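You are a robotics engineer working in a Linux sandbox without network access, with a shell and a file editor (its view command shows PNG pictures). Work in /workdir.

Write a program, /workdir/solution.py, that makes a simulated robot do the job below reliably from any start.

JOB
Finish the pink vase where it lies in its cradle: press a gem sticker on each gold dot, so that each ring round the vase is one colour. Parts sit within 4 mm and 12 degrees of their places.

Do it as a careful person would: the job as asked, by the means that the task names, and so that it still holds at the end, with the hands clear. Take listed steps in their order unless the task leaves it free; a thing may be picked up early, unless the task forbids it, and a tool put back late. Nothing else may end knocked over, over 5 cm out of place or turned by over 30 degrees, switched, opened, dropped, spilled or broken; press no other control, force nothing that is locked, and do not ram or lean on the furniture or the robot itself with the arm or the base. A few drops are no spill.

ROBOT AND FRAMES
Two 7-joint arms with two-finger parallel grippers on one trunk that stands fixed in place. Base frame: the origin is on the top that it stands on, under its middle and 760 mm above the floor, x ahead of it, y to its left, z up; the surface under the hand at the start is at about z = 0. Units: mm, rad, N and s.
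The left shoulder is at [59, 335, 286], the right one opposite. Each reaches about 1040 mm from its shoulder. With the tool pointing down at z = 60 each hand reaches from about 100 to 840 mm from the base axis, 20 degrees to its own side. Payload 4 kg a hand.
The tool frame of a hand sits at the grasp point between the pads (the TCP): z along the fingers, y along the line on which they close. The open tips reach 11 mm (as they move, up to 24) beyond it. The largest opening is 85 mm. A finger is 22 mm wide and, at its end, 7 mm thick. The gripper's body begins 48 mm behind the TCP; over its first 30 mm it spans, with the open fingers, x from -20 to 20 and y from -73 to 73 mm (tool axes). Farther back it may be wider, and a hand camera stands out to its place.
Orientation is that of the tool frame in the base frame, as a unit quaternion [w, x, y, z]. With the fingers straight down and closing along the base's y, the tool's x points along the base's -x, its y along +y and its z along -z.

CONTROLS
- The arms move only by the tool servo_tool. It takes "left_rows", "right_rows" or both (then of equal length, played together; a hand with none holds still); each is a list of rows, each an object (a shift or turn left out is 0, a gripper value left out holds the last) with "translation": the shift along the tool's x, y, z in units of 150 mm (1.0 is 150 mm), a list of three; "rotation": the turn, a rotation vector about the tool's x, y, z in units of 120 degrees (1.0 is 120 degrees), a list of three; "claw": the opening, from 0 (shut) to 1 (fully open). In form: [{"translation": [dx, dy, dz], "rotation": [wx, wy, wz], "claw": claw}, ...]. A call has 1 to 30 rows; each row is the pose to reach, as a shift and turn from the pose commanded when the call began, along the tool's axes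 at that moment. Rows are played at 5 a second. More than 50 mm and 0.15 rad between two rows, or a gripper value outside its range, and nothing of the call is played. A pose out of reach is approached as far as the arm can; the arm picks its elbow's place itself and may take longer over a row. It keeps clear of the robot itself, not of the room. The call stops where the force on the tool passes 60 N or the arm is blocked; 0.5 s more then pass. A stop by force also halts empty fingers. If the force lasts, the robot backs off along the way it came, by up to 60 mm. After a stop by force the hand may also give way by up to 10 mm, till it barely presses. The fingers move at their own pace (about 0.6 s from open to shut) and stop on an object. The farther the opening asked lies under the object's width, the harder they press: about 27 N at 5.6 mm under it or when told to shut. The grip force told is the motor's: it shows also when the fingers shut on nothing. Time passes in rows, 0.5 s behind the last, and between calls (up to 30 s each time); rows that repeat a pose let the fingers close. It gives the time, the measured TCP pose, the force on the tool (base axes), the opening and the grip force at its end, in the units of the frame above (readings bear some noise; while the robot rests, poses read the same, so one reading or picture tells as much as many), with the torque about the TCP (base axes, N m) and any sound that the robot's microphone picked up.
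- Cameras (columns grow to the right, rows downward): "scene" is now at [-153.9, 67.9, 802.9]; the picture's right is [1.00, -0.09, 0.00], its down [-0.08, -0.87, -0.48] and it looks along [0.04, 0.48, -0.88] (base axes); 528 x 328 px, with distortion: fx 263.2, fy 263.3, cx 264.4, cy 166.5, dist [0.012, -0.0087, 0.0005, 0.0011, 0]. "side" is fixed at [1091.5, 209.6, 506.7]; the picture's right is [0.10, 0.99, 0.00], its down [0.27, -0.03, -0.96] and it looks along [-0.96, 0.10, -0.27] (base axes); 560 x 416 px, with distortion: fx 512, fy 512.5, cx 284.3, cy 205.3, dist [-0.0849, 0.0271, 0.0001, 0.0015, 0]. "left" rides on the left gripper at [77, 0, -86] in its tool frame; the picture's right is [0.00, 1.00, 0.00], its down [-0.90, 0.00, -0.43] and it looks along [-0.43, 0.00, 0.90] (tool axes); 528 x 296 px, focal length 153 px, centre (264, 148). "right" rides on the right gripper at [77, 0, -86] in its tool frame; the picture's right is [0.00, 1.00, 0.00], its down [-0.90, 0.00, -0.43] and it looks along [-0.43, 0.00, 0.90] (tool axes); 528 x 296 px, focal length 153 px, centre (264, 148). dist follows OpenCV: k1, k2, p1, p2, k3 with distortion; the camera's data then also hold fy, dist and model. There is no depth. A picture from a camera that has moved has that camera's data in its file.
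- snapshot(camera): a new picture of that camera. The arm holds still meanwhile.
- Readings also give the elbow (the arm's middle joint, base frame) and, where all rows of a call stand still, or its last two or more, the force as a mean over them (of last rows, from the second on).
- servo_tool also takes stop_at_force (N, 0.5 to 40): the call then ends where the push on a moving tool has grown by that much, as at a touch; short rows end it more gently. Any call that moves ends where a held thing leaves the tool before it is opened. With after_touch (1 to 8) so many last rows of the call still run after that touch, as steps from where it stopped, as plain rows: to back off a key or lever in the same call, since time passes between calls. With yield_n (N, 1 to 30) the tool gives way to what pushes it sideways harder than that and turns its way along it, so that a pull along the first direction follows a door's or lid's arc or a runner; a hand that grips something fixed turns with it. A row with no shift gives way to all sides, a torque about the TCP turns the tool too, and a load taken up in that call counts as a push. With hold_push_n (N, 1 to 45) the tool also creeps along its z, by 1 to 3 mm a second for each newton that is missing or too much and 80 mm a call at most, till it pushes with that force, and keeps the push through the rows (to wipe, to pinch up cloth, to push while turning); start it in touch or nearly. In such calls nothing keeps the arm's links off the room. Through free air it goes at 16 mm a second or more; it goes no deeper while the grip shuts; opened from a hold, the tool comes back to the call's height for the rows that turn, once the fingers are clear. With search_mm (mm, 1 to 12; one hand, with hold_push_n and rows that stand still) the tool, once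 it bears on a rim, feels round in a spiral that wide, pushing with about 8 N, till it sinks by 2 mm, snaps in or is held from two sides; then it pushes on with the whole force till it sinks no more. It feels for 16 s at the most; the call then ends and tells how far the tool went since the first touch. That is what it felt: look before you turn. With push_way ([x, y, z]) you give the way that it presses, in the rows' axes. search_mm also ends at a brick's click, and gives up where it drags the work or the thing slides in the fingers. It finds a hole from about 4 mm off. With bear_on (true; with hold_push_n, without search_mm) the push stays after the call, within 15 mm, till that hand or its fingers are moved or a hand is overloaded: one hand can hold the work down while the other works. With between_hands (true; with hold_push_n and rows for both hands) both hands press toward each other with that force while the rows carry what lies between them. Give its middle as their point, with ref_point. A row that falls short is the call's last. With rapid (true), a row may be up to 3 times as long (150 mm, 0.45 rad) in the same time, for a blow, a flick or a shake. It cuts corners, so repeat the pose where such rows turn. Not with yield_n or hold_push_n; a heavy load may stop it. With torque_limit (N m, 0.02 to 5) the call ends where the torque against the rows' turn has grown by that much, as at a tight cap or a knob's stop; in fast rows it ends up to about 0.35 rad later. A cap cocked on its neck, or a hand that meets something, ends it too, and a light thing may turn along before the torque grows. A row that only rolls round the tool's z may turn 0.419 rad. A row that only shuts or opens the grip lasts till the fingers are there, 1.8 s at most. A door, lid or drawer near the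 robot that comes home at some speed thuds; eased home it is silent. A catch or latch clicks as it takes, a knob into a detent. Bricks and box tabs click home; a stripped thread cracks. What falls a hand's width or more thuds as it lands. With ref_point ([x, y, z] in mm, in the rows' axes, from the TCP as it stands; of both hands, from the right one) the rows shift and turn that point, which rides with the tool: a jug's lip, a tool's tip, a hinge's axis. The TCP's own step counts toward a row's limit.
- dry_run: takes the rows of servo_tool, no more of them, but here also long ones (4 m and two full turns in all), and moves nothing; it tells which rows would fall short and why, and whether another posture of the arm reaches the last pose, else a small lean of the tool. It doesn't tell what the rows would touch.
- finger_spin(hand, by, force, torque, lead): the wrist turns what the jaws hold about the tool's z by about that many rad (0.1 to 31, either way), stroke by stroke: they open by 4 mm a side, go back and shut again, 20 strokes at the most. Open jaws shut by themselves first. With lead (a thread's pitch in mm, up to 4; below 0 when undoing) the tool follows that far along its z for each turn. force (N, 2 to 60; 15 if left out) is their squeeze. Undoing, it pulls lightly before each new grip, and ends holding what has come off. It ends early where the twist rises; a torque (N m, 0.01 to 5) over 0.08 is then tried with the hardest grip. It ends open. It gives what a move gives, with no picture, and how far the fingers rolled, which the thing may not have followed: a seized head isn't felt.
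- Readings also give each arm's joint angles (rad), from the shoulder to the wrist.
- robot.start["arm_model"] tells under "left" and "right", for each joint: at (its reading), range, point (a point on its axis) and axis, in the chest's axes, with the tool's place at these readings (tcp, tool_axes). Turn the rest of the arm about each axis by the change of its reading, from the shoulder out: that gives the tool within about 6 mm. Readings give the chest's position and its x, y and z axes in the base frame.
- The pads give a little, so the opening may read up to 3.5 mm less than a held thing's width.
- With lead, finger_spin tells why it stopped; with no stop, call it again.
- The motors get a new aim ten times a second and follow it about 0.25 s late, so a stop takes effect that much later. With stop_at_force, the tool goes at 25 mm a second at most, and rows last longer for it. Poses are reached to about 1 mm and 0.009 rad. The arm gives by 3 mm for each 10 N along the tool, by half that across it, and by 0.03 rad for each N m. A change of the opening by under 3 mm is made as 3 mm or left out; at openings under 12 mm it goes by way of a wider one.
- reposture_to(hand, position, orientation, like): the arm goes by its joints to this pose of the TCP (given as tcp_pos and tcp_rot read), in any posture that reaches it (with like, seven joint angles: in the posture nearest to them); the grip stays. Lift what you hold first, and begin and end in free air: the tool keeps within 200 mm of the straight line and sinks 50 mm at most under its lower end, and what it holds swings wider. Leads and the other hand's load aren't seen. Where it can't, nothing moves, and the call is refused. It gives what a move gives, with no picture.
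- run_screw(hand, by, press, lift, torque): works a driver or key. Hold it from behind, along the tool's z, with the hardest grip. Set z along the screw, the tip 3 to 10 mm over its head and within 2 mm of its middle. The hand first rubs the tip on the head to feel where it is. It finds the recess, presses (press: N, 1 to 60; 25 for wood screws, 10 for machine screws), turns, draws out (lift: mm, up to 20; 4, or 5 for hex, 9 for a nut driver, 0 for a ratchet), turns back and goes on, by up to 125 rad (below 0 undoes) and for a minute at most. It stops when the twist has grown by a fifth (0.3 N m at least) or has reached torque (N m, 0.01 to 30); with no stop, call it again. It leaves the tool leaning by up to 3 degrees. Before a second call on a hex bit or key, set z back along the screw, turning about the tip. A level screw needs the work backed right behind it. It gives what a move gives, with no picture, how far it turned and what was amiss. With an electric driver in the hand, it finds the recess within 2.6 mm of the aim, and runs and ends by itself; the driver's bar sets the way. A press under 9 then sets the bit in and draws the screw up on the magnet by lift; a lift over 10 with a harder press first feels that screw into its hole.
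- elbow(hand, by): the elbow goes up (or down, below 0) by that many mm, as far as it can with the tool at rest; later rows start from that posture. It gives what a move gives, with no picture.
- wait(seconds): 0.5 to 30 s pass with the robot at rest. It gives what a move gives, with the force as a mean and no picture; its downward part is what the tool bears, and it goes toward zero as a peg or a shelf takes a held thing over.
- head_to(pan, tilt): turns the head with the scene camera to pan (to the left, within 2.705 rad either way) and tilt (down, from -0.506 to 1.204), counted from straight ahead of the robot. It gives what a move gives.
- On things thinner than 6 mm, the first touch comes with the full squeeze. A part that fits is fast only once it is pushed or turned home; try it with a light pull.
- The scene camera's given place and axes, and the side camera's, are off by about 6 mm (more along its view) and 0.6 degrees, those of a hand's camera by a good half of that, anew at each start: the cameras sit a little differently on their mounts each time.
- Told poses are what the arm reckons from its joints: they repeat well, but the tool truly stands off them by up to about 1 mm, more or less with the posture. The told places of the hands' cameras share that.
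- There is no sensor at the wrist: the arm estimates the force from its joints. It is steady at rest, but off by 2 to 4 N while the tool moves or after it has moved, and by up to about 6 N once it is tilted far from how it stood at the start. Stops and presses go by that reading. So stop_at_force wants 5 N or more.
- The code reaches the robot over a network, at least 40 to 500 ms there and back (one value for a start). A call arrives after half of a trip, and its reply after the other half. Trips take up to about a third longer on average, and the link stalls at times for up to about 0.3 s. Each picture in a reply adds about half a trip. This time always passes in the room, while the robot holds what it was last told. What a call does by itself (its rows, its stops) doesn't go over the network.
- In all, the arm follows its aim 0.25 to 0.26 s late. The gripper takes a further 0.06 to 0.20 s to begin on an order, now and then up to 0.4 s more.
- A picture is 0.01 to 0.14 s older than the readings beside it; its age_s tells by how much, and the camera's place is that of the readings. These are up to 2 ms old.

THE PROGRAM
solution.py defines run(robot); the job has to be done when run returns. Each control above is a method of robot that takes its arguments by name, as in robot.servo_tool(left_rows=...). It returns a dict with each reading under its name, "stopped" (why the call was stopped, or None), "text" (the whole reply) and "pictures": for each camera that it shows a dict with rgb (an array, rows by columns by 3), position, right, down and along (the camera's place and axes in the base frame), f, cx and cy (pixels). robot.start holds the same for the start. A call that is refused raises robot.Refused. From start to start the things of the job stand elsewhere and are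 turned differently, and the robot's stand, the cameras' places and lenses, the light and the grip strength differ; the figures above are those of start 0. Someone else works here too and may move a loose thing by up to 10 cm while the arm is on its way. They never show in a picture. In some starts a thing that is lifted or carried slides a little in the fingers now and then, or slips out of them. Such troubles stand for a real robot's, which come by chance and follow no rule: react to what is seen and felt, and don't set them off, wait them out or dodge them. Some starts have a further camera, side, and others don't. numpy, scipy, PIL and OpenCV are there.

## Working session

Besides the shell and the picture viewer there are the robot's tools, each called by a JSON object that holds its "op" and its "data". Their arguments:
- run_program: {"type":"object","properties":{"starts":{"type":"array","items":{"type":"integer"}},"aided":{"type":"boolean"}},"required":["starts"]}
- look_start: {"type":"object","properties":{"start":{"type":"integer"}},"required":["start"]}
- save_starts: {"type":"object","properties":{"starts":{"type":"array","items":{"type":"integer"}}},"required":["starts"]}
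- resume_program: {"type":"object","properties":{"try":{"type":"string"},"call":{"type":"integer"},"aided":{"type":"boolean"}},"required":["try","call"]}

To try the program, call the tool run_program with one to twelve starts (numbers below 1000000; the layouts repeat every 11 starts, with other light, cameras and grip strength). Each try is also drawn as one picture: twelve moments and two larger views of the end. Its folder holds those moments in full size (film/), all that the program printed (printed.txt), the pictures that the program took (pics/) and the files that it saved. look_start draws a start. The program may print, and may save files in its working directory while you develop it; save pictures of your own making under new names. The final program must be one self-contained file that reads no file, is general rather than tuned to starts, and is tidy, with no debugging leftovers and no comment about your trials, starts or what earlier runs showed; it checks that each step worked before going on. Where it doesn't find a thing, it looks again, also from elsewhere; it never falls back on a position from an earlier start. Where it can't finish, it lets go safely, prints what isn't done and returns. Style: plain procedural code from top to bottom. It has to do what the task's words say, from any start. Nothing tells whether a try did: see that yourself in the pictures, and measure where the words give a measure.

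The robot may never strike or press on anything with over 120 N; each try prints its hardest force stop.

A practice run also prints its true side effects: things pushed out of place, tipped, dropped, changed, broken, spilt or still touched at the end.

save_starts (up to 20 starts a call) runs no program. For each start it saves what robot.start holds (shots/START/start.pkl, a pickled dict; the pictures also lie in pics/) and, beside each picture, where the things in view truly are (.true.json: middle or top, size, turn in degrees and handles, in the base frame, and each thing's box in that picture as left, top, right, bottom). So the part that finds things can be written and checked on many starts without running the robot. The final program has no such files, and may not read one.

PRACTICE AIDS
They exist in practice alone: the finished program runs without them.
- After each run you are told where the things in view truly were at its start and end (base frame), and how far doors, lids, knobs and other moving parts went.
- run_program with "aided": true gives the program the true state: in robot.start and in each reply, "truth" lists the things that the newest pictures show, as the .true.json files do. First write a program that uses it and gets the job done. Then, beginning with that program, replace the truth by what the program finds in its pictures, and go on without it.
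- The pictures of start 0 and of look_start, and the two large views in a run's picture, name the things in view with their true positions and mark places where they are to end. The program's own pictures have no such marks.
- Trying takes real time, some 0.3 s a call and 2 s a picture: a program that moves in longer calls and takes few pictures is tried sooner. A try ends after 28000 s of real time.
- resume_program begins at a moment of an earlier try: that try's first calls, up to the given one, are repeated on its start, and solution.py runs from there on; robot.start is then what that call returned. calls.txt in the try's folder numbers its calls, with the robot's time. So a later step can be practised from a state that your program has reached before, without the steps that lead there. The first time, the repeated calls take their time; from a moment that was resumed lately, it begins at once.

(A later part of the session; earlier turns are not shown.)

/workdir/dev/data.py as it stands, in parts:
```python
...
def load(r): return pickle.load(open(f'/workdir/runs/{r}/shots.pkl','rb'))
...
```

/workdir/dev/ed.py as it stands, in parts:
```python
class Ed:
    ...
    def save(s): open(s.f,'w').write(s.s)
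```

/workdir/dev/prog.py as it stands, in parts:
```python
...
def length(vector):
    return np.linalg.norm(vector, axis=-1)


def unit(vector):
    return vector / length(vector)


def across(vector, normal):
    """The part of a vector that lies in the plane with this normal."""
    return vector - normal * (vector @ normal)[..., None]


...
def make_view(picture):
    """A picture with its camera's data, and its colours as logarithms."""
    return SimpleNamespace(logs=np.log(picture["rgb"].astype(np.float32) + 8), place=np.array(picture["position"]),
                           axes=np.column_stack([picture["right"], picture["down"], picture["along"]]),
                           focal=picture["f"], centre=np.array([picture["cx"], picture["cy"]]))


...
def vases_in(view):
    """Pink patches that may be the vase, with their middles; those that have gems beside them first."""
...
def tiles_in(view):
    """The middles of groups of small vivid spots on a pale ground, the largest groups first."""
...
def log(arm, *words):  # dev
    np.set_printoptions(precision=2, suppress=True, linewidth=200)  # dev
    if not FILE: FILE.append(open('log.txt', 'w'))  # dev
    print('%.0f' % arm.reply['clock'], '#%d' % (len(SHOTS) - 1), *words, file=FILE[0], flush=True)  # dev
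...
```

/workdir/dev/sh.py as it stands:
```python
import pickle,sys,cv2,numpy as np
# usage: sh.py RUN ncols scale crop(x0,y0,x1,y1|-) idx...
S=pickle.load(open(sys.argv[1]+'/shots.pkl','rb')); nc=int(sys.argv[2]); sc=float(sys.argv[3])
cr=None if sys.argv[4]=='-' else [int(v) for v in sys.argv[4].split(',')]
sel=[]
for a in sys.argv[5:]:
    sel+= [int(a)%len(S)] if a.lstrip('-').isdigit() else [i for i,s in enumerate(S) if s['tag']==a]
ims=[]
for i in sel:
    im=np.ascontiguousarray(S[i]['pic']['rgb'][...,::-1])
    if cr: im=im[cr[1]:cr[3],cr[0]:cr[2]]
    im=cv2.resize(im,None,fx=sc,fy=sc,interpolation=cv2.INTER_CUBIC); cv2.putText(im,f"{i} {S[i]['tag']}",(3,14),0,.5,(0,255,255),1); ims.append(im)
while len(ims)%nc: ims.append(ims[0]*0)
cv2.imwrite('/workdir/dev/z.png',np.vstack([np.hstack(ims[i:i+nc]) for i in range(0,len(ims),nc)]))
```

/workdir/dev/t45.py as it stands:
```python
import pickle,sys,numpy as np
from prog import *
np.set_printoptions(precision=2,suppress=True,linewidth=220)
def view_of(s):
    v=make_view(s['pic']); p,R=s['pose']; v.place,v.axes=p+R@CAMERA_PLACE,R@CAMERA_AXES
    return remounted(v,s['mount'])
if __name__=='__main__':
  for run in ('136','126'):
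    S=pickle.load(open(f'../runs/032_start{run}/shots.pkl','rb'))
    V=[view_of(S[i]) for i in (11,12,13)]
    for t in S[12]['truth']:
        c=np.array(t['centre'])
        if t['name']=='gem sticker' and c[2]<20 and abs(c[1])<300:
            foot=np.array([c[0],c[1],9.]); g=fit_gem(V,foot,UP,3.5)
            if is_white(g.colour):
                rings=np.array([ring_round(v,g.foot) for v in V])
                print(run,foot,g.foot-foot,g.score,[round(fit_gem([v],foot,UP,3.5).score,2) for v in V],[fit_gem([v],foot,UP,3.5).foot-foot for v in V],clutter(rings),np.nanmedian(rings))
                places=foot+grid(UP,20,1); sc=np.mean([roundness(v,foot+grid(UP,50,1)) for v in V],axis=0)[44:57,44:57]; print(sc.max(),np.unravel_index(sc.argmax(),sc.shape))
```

```bash
cd /workdir; grep -v "travel miss\|stops so far[^']*'\]$" runs/033_start128/log.txt | awk '$1>745' | grep -v "settle\|POSTURE\|rough\|fine" | cut -c1-170 | head -50; cd dev; python - <<'E'
import pickle,numpy as np
S=pickle.load(open('../runs/033_start128/shots.pkl','rb'))
for i in range(28,77):
    s=S[i]
    T=[(t['centre'],t['tilt']) for t in s['truth'] if t['name']=='gem sticker' and abs(t['centre'][1]-503)<9 and t['centre'][0]>90]
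    print(i,s['tag'][:9],round(s['clock']),T,end=' | ')
E
```

```text
789 #76 site [101.75 505.26 103.61] [-0.01 -0.36  0.93] 42.1 [-0.85  0.52]
789 #76 spot [ 29.41 708.03   9.  ]
799 #79 spot [123.3  697.35   9.  ]
818 #82 spot [ 81.98 752.6    9.  ]
838 #85 spot [ -2.16 235.3    9.  ]
868 #88 spot [ 92.16 239.71   9.  ]
885 #91 spot [ 47.   186.83   9.  ]
902 #94 spot [253.31 764.08  16.  ]
928 #97 spot [335.32 578.18  16.  ]
948 #100 gem [304.43 471.96   0.  ] [0. 0.] 0.58 0.37
948 #100 spot [304.43 471.96   0.  ]
976 #103 gem [295.36 363.93   0.  ] [0. 0.] 0.55 0.34
976 #103 spot [ 78.85 386.27 106.41]
1037 #114 site [101.81 504.85 102.61] [ 0.42 -0.    0.91] 42.0 [0. 0.]
1037 #114 spot [304.43 471.96   0.  ]
1047 #117 gem [295.77 365.67   0.  ] [0. 0.] 0.56 0.34
1047 #117 GEM [295.77 365.67   0.  ] [101.81 504.85 102.61]
1055 #117 TEXT ['stops so far: 1, the hardest at 60 N', 'stopped in row 12 (left hand): the force on the tool passed its limit at 60 N (the readings are from after the st
1055 #117 TROUBLE the arm was stopped: stopped in row 12 (left hand): the force on the tool passed its limit at 60 N (the readings are from after the stop); the commanded
1094 #125 site [101.76 504.96 102.95] [0.38 0.01 0.93] 42.0 [0. 0.]
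1094 #125 spot [303.2 367.1  89.3]
1105 #128 spot [304.43 471.96   0.  ]
1122 #131 gem [295.87 365.75   0.  ] [0. 0.] 0.57 0.34
1122 #131 GEM [295.87 365.75   0.  ] [101.76 504.96 102.95]
1130 #131 TEXT ['stops so far: 2, the hardest at 60 N', 'stopped in row 12 (left hand): the force on the tool passed its limit at 60 N (the readings are from after the st
1130 #131 TROUBLE the arm was stopped: stopped in row 12 (left hand): the force on the tool passed its limit at 60 N (the readings are from after the stop); the commanded
1170 #139 site [101.68 504.75 102.58] [ 0.42 -0.01  0.91] 42.0 [0. 0.]
1170 #139 spot [303.6 366.9  88.4]
1180 #142 spot [304.43 471.96   0.  ]
1196 #145 gem [295.69 364.07   0.  ] [0. 0.] 0.57 0.36
1196 #145 GEM [295.69 364.07   0.  ] [101.68 504.75 102.58]
1203 #145 TEXT ['stops so far: 3, the hardest at 81 N', 'stopped in row 12 (left hand): the force on the tool passed its limit at 81 N (the readings are from after the st
1203 #145 TROUBLE the arm was stopped: stopped in row 12 (left hand): the force on the tool passed its limit at 81 N (the readings are from after the stop); the commanded
1242 #153 site [101.93 505.09 103.22] [ 0.4  -0.01  0.92] 42.0 [0. 0.]
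1242 #153 spot [315.9 366.7  96.7]
1255 #156 spot [304.43 471.96   0.  ]
1272 #159 gem [296.6  370.45   9.  ] [0. 0.] 0.55 0.63
1272 #159 GEM [296.6  370.45   9.  ] [101.93 505.09 103.22]
1281 #159 TEXT ['stops so far: 4, the hardest at 81 N', 'stopped in row 2 (left hand): the force on the tool passed its limit at 62 N (the readings are from after the sto
1281 #159 TROUBLE the arm was stopped: stopped in row 2 (left hand): the force on the tool passed its limit at 62 N (the readings are from after the stop); the commanded 
1322 #167 site [102.11 505.03 102.13] [0.44 0.   0.9 ] 42.0 [0. 0.]
28 stick 290 [([103.0, 506.0, 108.0], 22)] | 29 stick 293 [([103.0, 506.0, 108.0], 22)] | 30 hover_ove 303 [([103.0, 506.0, 108.0], 22)] | 31 hover_ove 327 [([103.0, 506.0, 108.0], 22)] | 32 stick 344 [([103.0, 506.0, 108.0], 22)] | 33 stick 347 [([103.0, 506.0, 108.0], 22)] | 34 hover_ove 352 [([103.0, 506.0, 108.0], 22)] | 35 hover_ove 372 [([103.0, 506.0, 108.0], 22)] | 36 stick 390 [([103.0, 506.0, 108.0], 22)] | 37 take_agai 390 [([103.0, 506.0, 108.0], 22)] | 38 hover_ove 400 [([117.0, 501.0, 99.0], 45)] | 39 stick 418 [([117.0, 501.0, 100.0], 44)] | 40 stick 421 [([117.0, 501.0, 100.0], 44)] | 41 hover_ove 426 [([117.0, 501.0, 100.0], 44)] | 42 hover_ove 447 [([117.0, 501.0, 100.0], 44)] | 43 stick 464 [([117.0, 501.0, 100.0], 44)] | 44 stick 468 [([117.0, 501.0, 100.0], 44)] | 45 hover_ove 478 [([117.0, 501.0, 100.0], 44)] | 46 hover_ove 501 [([117.0, 501.0, 100.0], 44)] | 47 stick 519 [([117.0, 501.0, 99.0], 45)] | 48 stick 522 [([117.0, 501.0, 99.0], 45)] | 49 hover_ove 530 [([117.0, 501.0, 99.0], 45)] | 50 hover_ove 552 [([117.0, 501.0, 99.0], 45)] | 51 stick 568 [([117.0, 501.0, 99.0], 45)] | 52 stick 571 [([117.0, 501.0, 99.0], 45)] | 53 take_agai 574 [([117.0, 501.0, 99.0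], 45)] | 54 hover_ove 580 [([117.0, 501.0, 99.0], 45)] | 55 stick 597 [([117.0, 501.0, 99.0], 45)] | 56 stick 600 [([117.0, 501.0, 99.0], 45)] | 57 take_agai 603 [([117.0, 501.0, 99.0], 45)] | 58 hover_ove 614 [([117.0, 501.0, 99.0], 45)] | 59 stick 631 [([117.0, 501.0, 99.0], 45)] | 60 stick 634 [([117.0, 501.0, 99.0], 45)] | 61 hover_ove 638 [([117.0, 501.0, 99.0], 45)] | 62 hover_ove 660 [([117.0, 501.0, 99.0], 45)] | 63 stick 678 [([117.0, 501.0, 99.0], 45)] | 64 stick 681 [([117.0, 501.0, 99.0], 45)] | 65 hover_ove 694 [([117.0, 501.0, 99.0], 45)] | 66 hover_ove 724 [([117.0, 501.0, 99.0], 45)] | 67 stick 742 [([117.0, 501.0, 99.0], 45)] | 68 stick 745 [([117.0, 501.0, 99.0], 45)] | 69 look_at 756 [([117.0, 501.0, 99.0], 45)] | 70 look_at 758 [([117.0, 501.0, 99.0], 45)] | 71 look_at 762 [([117.0, 501.0, 99.0], 45)] | 72 look_at 766 [([117.0, 501.0, 99.0], 45)] | 73 look_at 769 [([117.0, 501.0, 99.0], 45)] | 74 look_at 771 [([117.0, 501.0, 99.0], 45)] | 75 look_at 774 [([117.0, 501.0, 99.0], 45)] | 76 look_at 777 [([117.0, 501.0, 99.0], 45)] | 
```

```bash
cd /workdir; cat > dev/t49.py <<'E'
import glob,re,sys,numpy as np
rows=[]
for f in sorted(sum([glob.glob(f'/workdir/runs/{r}_*/log.txt') for r in sys.argv[1:]],[])):
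    lean=None;first=True;held=None
    L=open(f).read().split('\n')
    for k,l in enumerate(L):
        if ' GEM ' in l: first=True
        m=re.search(r' hover .*lean (\d+)',l)
        if m: lean=int(m[1])
        m=re.search(r' released h (\S+) slide (\S+)',l)
        if m:
            d=re.search(r' done (\S+) (\S+)',L[k+1])
            rows.append((lean,first,float(m[1]),float(m[2]),*(map(float,d.groups()) if d else (np.nan,np.nan)))); first=False
A=np.array(rows,float)
for lo,hi in((20,20),(22,26),(28,30),(32,40)):
    for first in (1,0):
        a=A[(A[:,0]>=lo)&(A[:,0]<=hi)&(A[:,1]==first)]
        if len(a): print(lo,hi,'first' if first else 'again',len(a),'unbonded',(abs(a[:,3])>=2.5).sum(),'partly',((abs(a[:,3])>1.5)&(abs(a[:,3])<2.5)).sum(),'off',(np.hypot(a[:,4],a[:,5])>3).sum(),'h %.2f'%a[:,2].mean(),'axial %.2f sd %.2f'%(np.nanmean(a[:,5]),np.nanstd(a[:,5])))
print(np.sort(abs(A[:,3]))[-60:])
E
python dev/t49.py 031 032 033; cd dev; python sh.py ../runs/033_start128 4 3 184,90,344,230 35 36 37 38 39 40 75 76
```

```text
20 20 first 254 unbonded 10 partly 0 off 2 h 0.75 axial -0.05 sd 1.09
20 20 again 15 unbonded 0 partly 0 off 1 h 0.66 axial -0.63 sd 1.03
22 26 first 58 unbonded 6 partly 1 off 1 h 0.76 axial -0.54 sd 1.29
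22 26 again 11 unbonded 1 partly 0 off 0 h 0.55 axial 0.09 sd 1.09
28 30 first 36 unbonded 3 partly 1 off 2 h 0.83 axial -0.72 sd 1.40
28 30 again 8 unbonded 0 partly 0 off 1 h 1.09 axial -1.62 sd 0.81
32 40 first 16 unbonded 0 partly 0 off 2 h 0.48 axial -0.62 sd 1.31
32 40 again 4 unbonded 0 partly 0 off 1 h 0.73 axial -1.00 sd 1.80
[0.9 0.9 0.9 0.9 0.9 0.9 0.9 0.9 1.  1.  1.  1.  1.  1.  1.  1.  1.  1.
 1.1 1.1 1.1 1.1 1.1 1.1 1.2 1.2 1.2 1.3 1.3 1.3 1.3 1.3 1.4 1.4 1.4 1.4
 1.5 1.5 1.6 1.7 2.5 3.8 4.5 4.8 4.9 5.  5.2 5.2 5.3 5.3 5.3 5.3 5.4 5.4
 5.4 5.5 5.5 5.5 5.5 6.6]
```

View /workdir/dev/z.png

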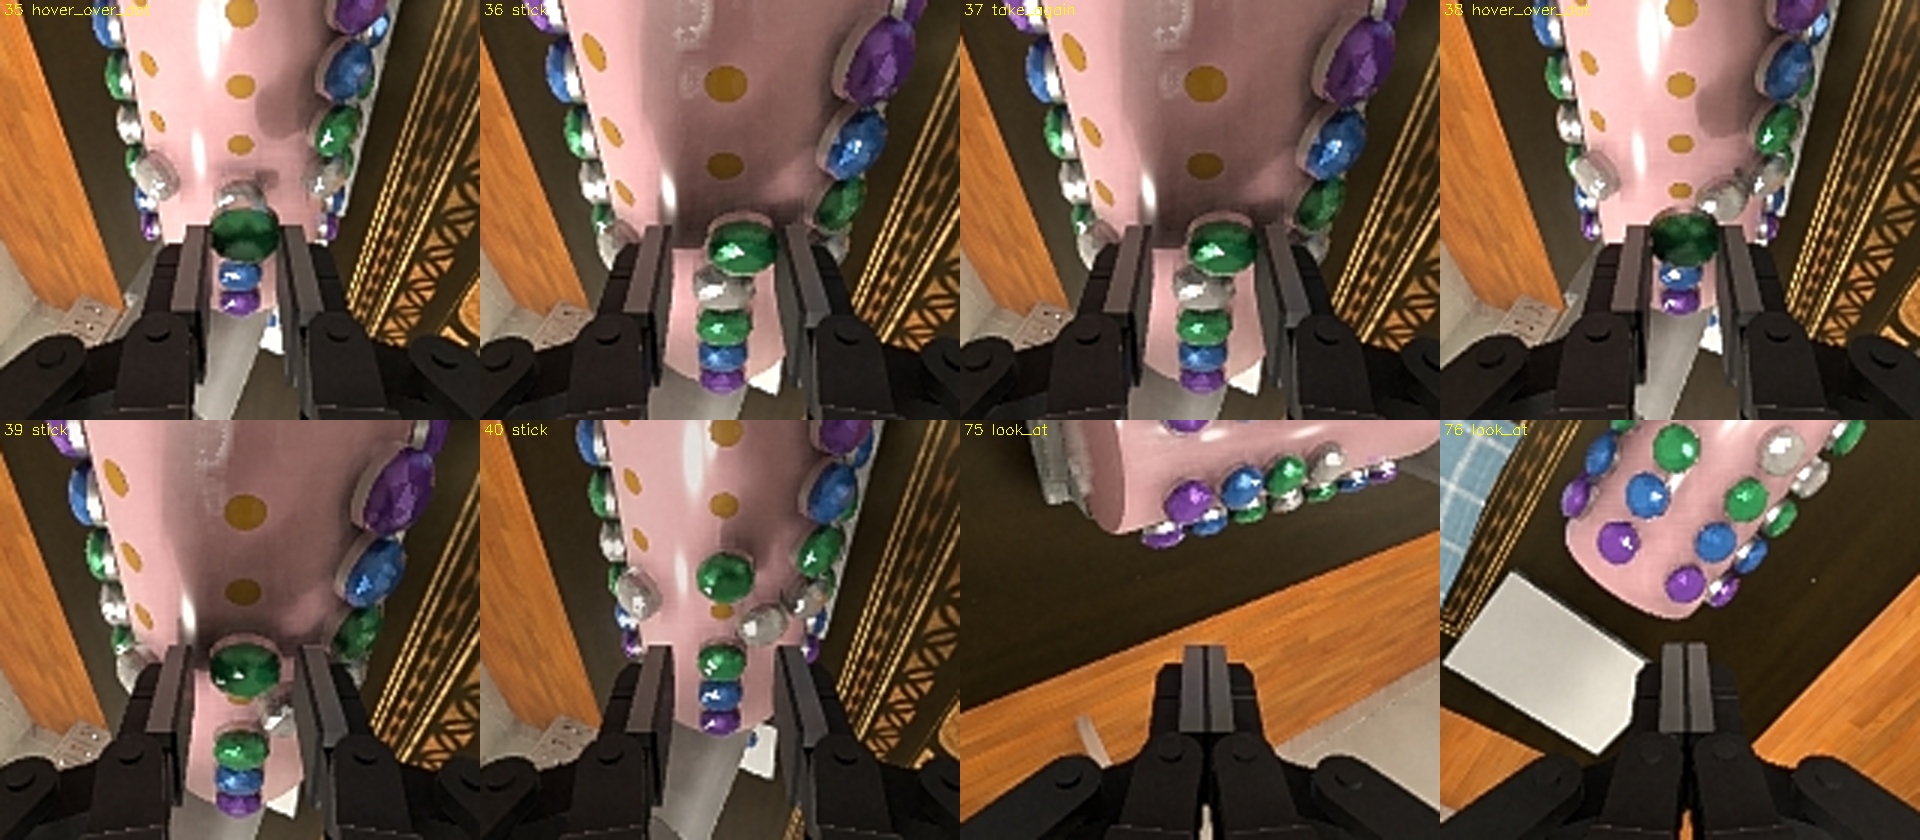

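```bash
cd /workdir/dev; cat > t50.py <<'E'
import pickle,glob,sys,re,numpy as np
import prog as P
np.set_printoptions(precision=2,suppress=True,linewidth=220)
rows=[]
vec=lambda s:np.array(s.split(),float)
for d in sorted(glob.glob('../runs/03[23]_*')):
    S=pickle.load(open(d+'/shots.pkl','rb')); L=open(d+'/log.txt').read().split('\n')
    so=1.5 if '032_' in d else 1.0
    for k,l in enumerate(L):
        m=re.search(r' GEM \[(.*)\] \[(.*)\]',l)
        if m: site=vec(m[2]); first=1; inner=abs(vec(m[1])[1])<400
        m=re.search(r' hover .*lean (\d+)',l)
        if m: lean=int(m[1])
        m=re.match(r'\d+ #(\d+) dot \[(.*?)\] held (\S+) (\S+)',l)
        if not m: continue
        i=int(m[1])
        if i+1>=len(S) or S[i+1]['tag']!='stick': continue
        sg=np.sign(site[1]); ax=np.array([0,sg,0.])
        vase=[t for t in S[i]['truth'] if t['name']=='pink vase'][0]['centre']
        n=P.unit(P.across(site-[vase[0],0,64],ax)); dot=site+vec(m[2]); held=float(m[3])
        nominal=abs(vase[1])+round((abs(site[1])-abs(vase[1]))/23.5)*23.5
        def gem(s):
            p,R=s['pose']; c=min([np.array(t['centre']) for t in s['truth'] if t['name']=='gem sticker'],key=lambda c:np.linalg.norm(R.T@(c-p)-[7,0,21])); return c
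        def foot(s):
            p,R=s['pose']; return p+R@P.FINGER_CORNER-ax*max(1.2/np.tan(np.radians(lean)),2)
        inh=(gem(S[i])-foot(S[i]))@ax; inh2=(gem(S[i+1])-foot(S[i+1]))@ax
        hov=(foot(S[i])-site)@ax
        aim=dot@ax-held*0.55
        hand=foot(S[i+1])@ax-aim
        e=gem(S[i+1])@ax-nominal
        if abs(e)<6: rows.append((int(d.split('start')[1]),first,inner,lean,float(m[4])<2.1,dot@ax-nominal,held+(1.5-so)*-1.3*0,inh,inh2,hov,hand,e,so,(site-np.array([vase[0],site[1],64]))@n-42))
        first=0
A=np.array(rows,float); np.save('t50.npy',A)
N='run first inner lean white doterr held inh inh2 hov hand e so dz'.split()
for nm,c in zip(N[5:],A.T[5:]): print(nm,'%.2f sd %.2f'%(c.mean(),c.std()),'within-run sd %.2f'%np.concatenate([c[A[:,0]==r]-c[A[:,0]==r].mean() for r in set(A[:,0])]).std())
print(len(A)); print(np.corrcoef(A[:,5:12].T))
for nm,mk in (('outer',A[:,2]==0),('inner',A[:,2]==1),('white',A[:,4]==1),('again',A[:,1]==0)): print(nm,mk.sum(),A[mk,5:12].mean(0),A[mk,5:12].std(0))
E
python t50.py
```

```text
doterr -0.31 sd 0.43 within-run sd 0.34
held -0.18 sd 0.96 within-run sd 0.87
inh 0.17 sd 0.82 within-run sd 0.61
inh2 0.23 sd 0.98 within-run sd 0.83
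hov -0.12 sd 0.28 within-run sd 0.27
hand -0.10 sd 0.32 within-run sd 0.30
e -0.09 sd 0.95 within-run sd 0.82
so 1.23 sd 0.25 within-run sd 0.14
dz 0.19 sd 0.53 within-run sd 0.26
267
[[ 1.   -0.   -0.33 -0.29  0.11 -0.1   0.12]
 [-0.    1.    0.23  0.18  0.33  0.03 -0.36]
 [-0.33  0.23  1.    0.69 -0.18  0.03  0.45]
 [-0.29  0.18  0.69  1.   -0.09 -0.26  0.72]
 [ 0.11  0.33 -0.18 -0.09  1.    0.04 -0.22]
 [-0.1   0.03  0.03 -0.26  0.04  1.    0.01]
 [ 0.12 -0.36  0.45  0.72 -0.22  0.01  1.  ]]
outer 143 [-0.4  -0.27  0.34  0.43 -0.22 -0.12  0.05] [0.4  0.9  0.7  0.89 0.28 0.34 0.94]
inner 124 [-0.22 -0.08 -0.02  0.   -0.02 -0.08 -0.25] [0.44 1.01 0.89 1.04 0.25 0.29 0.94]
white 48 [-0.42 -0.36  0.3   0.24 -0.1  -0.05 -0.04] [0.44 0.87 0.89 1.   0.27 0.27 1.  ]
again 17 [-0.24 -0.45 -0.67 -0.61 -0.07 -0.13 -0.74] [0.49 0.92 1.13 1.12 0.24 0.2  0.93]
```

```bash
cd /workdir/dev; python - <<'E'
import re
s=open('t50.py').read()
s=s.replace("        if abs(e)<6: rows.append((","        hh=[re.search(r'released h (\\S+)',x) for x in L[k+1:k+5]]; hh=float([x for x in hh if x][0][1]); dn=[re.search(r' done \\S+ (\\S+)',x) for x in L[k+1:k+5]]; dn=[float(x[1]) for x in dn if x]+[np.nan]\n        if abs(e)<6 and hh<8: rows.append((")
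s=s.replace("@n-42))","@n-42,hh,vec(m[2])@ax,dn[0]))")
s=s[:s.index("N='run")]
open('t50.py','w').write(s)
E
python t50.py; cat > t51.py <<'E'
import numpy as np
np.set_printoptions(precision=2,suppress=True,linewidth=220)
A=np.load('t50.npy'); N='run first inner lean white doterr held inh inh2 hov hand e so dz h dshift done'.split()
D=dict(zip(N,A.T)); D['held']=D['held']+0*D['so']; e0=D['e']+0.55*D['held']; D['heldn']=D['held']+(D['so']-1.0)*1.3; D['lean']=D['lean']-20
def reg(y,names,mk=None):
    mk=np.isfinite(y)&np.all([np.isfinite(D[n]) for n in names]+[y==y],0)
    X=np.column_stack([np.ones(len(y))]+[D[n] for n in names])[mk]; b=np.linalg.lstsq(X,y[mk],rcond=None)[0]; r=y[mk]-X@b
    print(names,b,'sd %.2f'%r.std(),'ext',np.sort(r)[[0,1,-2,-1]])
print('now',np.sort(D['e'])[[0,1,2,-3,-2,-1]])
for n in ([],['heldn'],['heldn','h'],['heldn','h','dshift'],['heldn','h','dshift','lean'],['heldn','h','dshift','lean','white','first'],['heldn','h','dshift','lean','hov'],['heldn','dshift','lean','hov']): reg(e0,n)
print('done vs e')
for n in (['done'],['done','h'],['done','h','dshift'],['done','h','dshift','white','lean']): reg(D['e'],n)
E
python t51.py
```

```text
now [-3.  -3.  -2.5  2.   2.   2.5]
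[] [-0.19] sd 0.91 ext [-3.19 -2.52  2.79  2.85]
['heldn'] [-0.21  0.19] sd 0.89 ext [-3.04 -2.26  2.61  2.82]
['heldn', 'h'] [ 0.26  0.37 -0.61] sd 0.80 ext [-2.42 -2.12  1.74  1.88]
['heldn', 'h', 'dshift'] [ 0.26  0.33 -0.53  0.27] sd 0.79 ext [-2.34 -2.05  1.78  1.92]
['heldn', 'h', 'dshift', 'lean'] [ 0.39  0.35 -0.54  0.23 -0.05] sd 0.76 ext [-2.02 -1.8   1.69  1.8 ]
['heldn', 'h', 'dshift', 'lean', 'white', 'first'] [-0.23  0.32 -0.53  0.24 -0.05  0.05  0.63] sd 0.75 ext [-2.05 -1.82  1.64  1.77]
['heldn', 'h', 'dshift', 'lean', 'hov'] [ 0.34  0.38 -0.55  0.23 -0.05 -0.3 ] sd 0.76 ext [-2.02 -1.84  1.78  1.79]
['heldn', 'dshift', 'lean', 'hov'] [-0.02  0.19  0.5  -0.05 -0.22] sd 0.83 ext [-2.28 -1.79  2.23  2.31]
done vs e
['done'] [0.13 0.65] sd 0.61 ext [-1.56 -1.54  1.72  1.87]
['done', 'h'] [0.1  0.67 0.05] sd 0.61 ext [-1.54 -1.52  1.71  1.9 ]
['done', 'h', 'dshift'] [0.1  0.67 0.05 0.04] sd 0.61 ext [-1.52 -1.52  1.7   1.89]
['done', 'h', 'dshift', 'white', 'lean'] [ 0.09  0.66  0.02  0.04  0.33 -0.01] sd 0.60 ext [-1.82 -1.5   1.48  1.57]
```

```bash
cd /workdir/dev; ls ../runs/033_start128/pics | grep scene | head -30 | tr '\n' ' '; cat ../runs/033_start128/pics/$(ls ../runs/033_start128/pics | grep "scene.json" | sed -n 2p) | head -c 500; cat > t52.py <<'E'
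import glob,json,numpy as np,cv2
import prog as P
np.set_printoptions(precision=0,suppress=True,linewidth=220)
for d in sorted(glob.glob('../runs/03[123]_*')):
    n=int(d.split('start')[1]); sg=1 if n%11 in(0,2,3,6,7,10) else -1
    top=np.array([85. if sg>0 else 15,505*sg,106]); o=[]
    fs=sorted(glob.glob(d+'/pics/*_scene.json'))
    for f in fs[2:8]:
        c=json.load(open(f)); c['rgb']=cv2.imread(f[:-4]+'png')[...,::-1]
        v=P.make_view(c); t=[]
        for s in P.tiles_in(v):
            s=s[P.length(s-top)>170]
            if len(s):
                m=(s.min(0)+s.max(0))/2
                if m[1]*sg>40 and np.hypot(m[0]-60,m[1]-330*sg)<650:
                    true=abs(m[0]-60)<110 and (abs(abs(m[1])-185)<90 or abs(abs(m[1])-735)<70)
                    t.append(('%d%s'%(len(s),'i' if abs(m[1])<400 else 'o')) if true else 'F%d(%.0f,%.0f)'%(len(s),m[0],m[1]))
        o.append(' '.join(t))
    print(d[8:],' | '.join(o))
E
python t52.py; python sh.py ../runs/033_start128 3 1.2 - 115 116 117
```

```text
000_scene.json 000_scene.png 001_scene.json 001_scene.png 033_scene.json 033_scene.png 608_scene.json 608_scene.png 618_scene.json 618_scene.png 626_scene.json 626_scene.png 628_scene.json 628_scene.png 630_scene.json 630_scene.png 632_scene.json 632_scene.png {"position": [-132.1, 63.1, 803.7], "right": [0.9145, -0.4047, 0.0], "down": [-0.3521, -0.7957, -0.4928], "along": [0.1994, 0.4506, -0.8701], "f": 213.2, "cx": 264.4, "cy": 166.5, "fy": 213.3, "dist": [0.012, -0.0087, 0.0005, 0.0011, 0], "model": "radial", "age_s": 0.046}031_start115 5o 4i
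031_start116 5o 4i | 3o 3i
031_start117 5o 4i | 3o 3i
031_start118 5o 4i F1(-258,-319)
031_start119 5o 4i |  |  | F1(-223,-777) | F1(58,-647) | 
031_start120 5o 4i
031_start121 5o 2i
031_start122 5o 4i
031_start123 6o 3i | 3o 2i | 3o | 3o 1i | 3o 1i 1o | 
031_start124 5o 2i | 5o 2i | 5o 1i | 3o 1i
031_start125 5o 4i
032_start126 5o 4i
032_start127 5o 4i
032_start128 5o 4i
032_start129 5o 4i | 1o 1i | 1o 1i | F1(-158,-780) 1i | 1i | 
032_start130 5o 4i F1(-252,-284)
032_start131 5o 4i
032_start132 5o 3i
032_start133 5o 4i
032_start134 5o 4i
032_start135 6o 2i | 2o 2i F1(216,769) | 2o | 2o 1i | 2o 2i | 1i
032_start136 5o 4i
033_start10 5o 4i
033_start113 5o 3i
033_start128 5o 4i | F1(253,764) | F1(335,578) |  | F1(71,661) | 
033_start129 5o 4i
033_start132 5o 3i
033_start135 6o 2i
033_start137 5o 4i
033_start138 5o 4i
033_start139 6o 4i F1(261,578)
033_start140 5o 4i
033_start141 5o 4i
033_start142 5o 4i
```

View /workdir/dev/z.png

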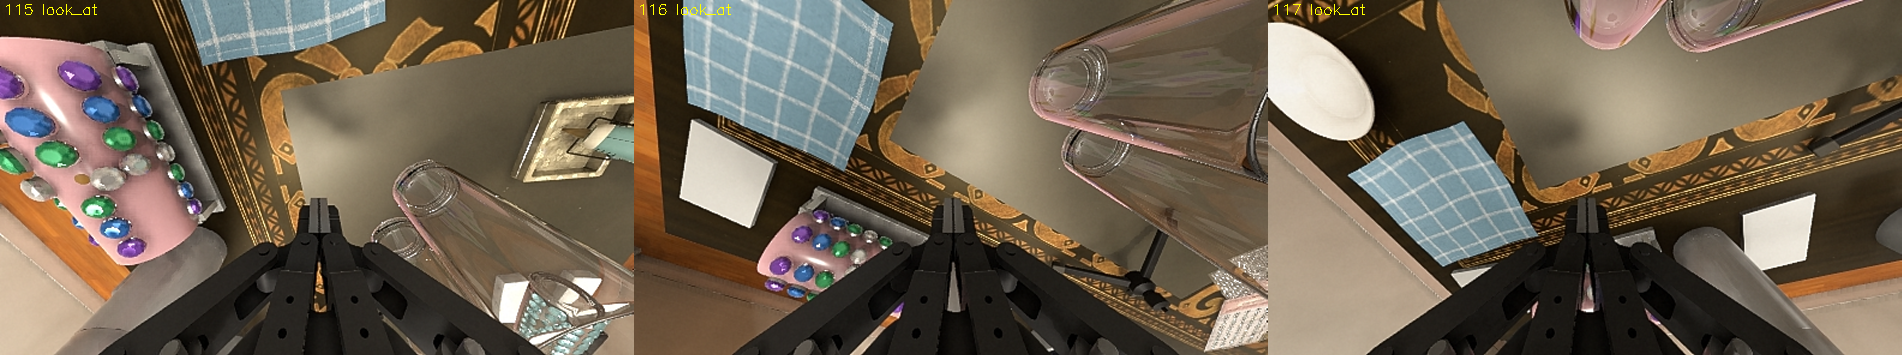

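```bash
cd /workdir; grep -h " rough " runs/03[23]_*/log.txt | awk '$1>200' | cut -c1-70 | tr -s ' ' | paste - - - | head -30; cd dev; cat > t53.py <<'E'
import pickle,numpy as np,cv2,prog as P
from t45 import view_of
ims=[]
for run,idx in (('033_start128',(69,70)),('033_start139',(-8,-7)),('033_start141',(-8,-7))):
    S=pickle.load(open(f'../runs/{run}/shots.pkl','rb'))
    for i in idx:
        v=view_of(S[i]); im=S[i]['pic']['rgb'][...,::-1].copy()
        for k,(top,patch) in enumerate(P.vases_in(v)):
            c,_=cv2.findContours(patch.astype(np.uint8),cv2.RETR_LIST,cv2.CHAIN_APPROX_NONE); cv2.drawContours(im,c,-1,[(0,255,0),(0,0,255),(255,0,0)][min(k,2)],1)
        ims.append(cv2.resize(im[:220,120:408],None,fx=2,fy=2))
cv2.imwrite('z.png',np.vstack([np.hstack(ims[0::2]),np.hstack(ims[1::2])]))
E
python t53.py
```

```text
587 #62 rough [ 13.23 -497.07 106.28] [ 0.01 -1. -0. ]	689 #77 rough [ 11.89 -497.31 106.39] [ 0.01 -1. -0. ]	623 #65 rough [ 86.12 500.61 106.03] [-0.01 1. 0. ]
699 #68 rough [ 85.82 503.09 105.83] [0. 1. 0.]	687 #54 rough [ 13.27 -498.6 106.24] [ 0.02 -1. -0. ]	1031 #88 rough [ 13.23 -499.12 106.05] [ 0.01 -1. -0. ]
1268 #117 rough [ 12.98 -499.11 105.88] [ 0.01 -1. -0. ]	1516 #149 rough [ 12.64 -499.3 105.78] [ 0.01 -1. -0. ]	1757 #181 rough [ 12.87 -499.92 105.67] [ 0.01 -1. -0. ]
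2006 #213 rough [ 12.64 -499.24 105.57] [ 0.01 -1. -0. ]	694 #65 rough [ 13.5 -500.83 106.27] [ 0.02 -1. -0. ]	741 #68 rough [ 86.84 503.58 106.41] [-0.02 1. 0. ]
682 #62 rough [ 85.89 500.11 106.23] [0. 1. 0.]	750 #73 rough [ 87.06 500.02 106.2 ] [-0. 1. 0.]	855 #84 rough [ 86.6 500.36 106.31] [-0. 1. 0.]
959 #96 rough [ 87.05 501.08 106.31] [-0.01 1. 0. ]	1050 #107 rough [ 86.95 500.5 106.31] [0. 1. 0.]	1154 #119 rough [ 86.55 501.63 106.35] [-0. 1. 0.]
788 #76 rough [ 14.56 -500.74 105.09] [ 0.02 -1. -0. ]	770 #65 rough [ 86.48 510.5 106.12] [-0.01 1. 0. ]	440 #47 rough [ 83.18 506.93 106. ] [-0. 1. 0.]
960 #102 rough [ 84.28 510.16 106.67] [-0.01 1. 0. ]	1193 #137 rough [ 80.1 510.71 106.11] [0.04 1. 0. ]	1430 #172 rough [ 79.43 510.46 106.27] [0.06 1. 0. ]
1654 #207 rough [ 83.85 512.47 106.15] [-0.01 1. 0. ]	1868 #239 rough [ 83.94 510.35 106.02] [-0.01 1. 0. ]	361 #39 rough [ 13.55 -499.54 106.68] [ 0.02 -1. -0. ]
794 #84 rough [ 14.5 -499.54 106.43] [ 0.01 -1. -0. ]	736 #68 rough [ 89.04 510.26 106.58] [-0.03 1. 0. ]	857 #68 rough [ 86.23 500.42 106.2 ] [-0.02 1. 0. ]
789 #76 rough [ 84.89 567.62 105.58] [ 1. -0.02 -0. ]	1037 #114 rough [ 84.02 552.97 106.41] [0.01 1. 0. ]	1094 #125 rough [ 86.76 562.93 106.47] [-0.06 1. 0. ]
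1170 #139 rough [ 82.96 557.13 106.08] [0.04 1. 0. ]	1242 #153 rough [ 83.69 558.36 106.37] [0.06 1. 0. ]	1322 #167 rough [ 85.74 504.29 106.74] [-0. 1. 0.]
828 #65 rough [ 13.12 -499.01 106.14] [ 0. -1. -0.]	741 #65 rough [ 86.91 500.53 106.24] [-0.01 1. 0. ]	733 #68 rough [ 84.74 507.37 106.09] [-0. 1. 0.]
763 #77 rough [ 13.24 -497.93 107.66] [ 0.01 -1. -0. ]	654 #65 rough [ 84.35 506.92 105.9 ] [0. 1. 0.]	645 #68 rough [ 86.05 509.32 106.16] [-0.01 1. 0. ]
769 #68 rough [ 12.47 -499.04 106.09] [ 0.01 -1. -0. ]	649 #65 rough [ 14.07 -499.49 106.34] [ 0.01 -1. -0. ]	659 #65 rough [ 85.48 500.66 106.09] [-0.01 1. 0. ]
```

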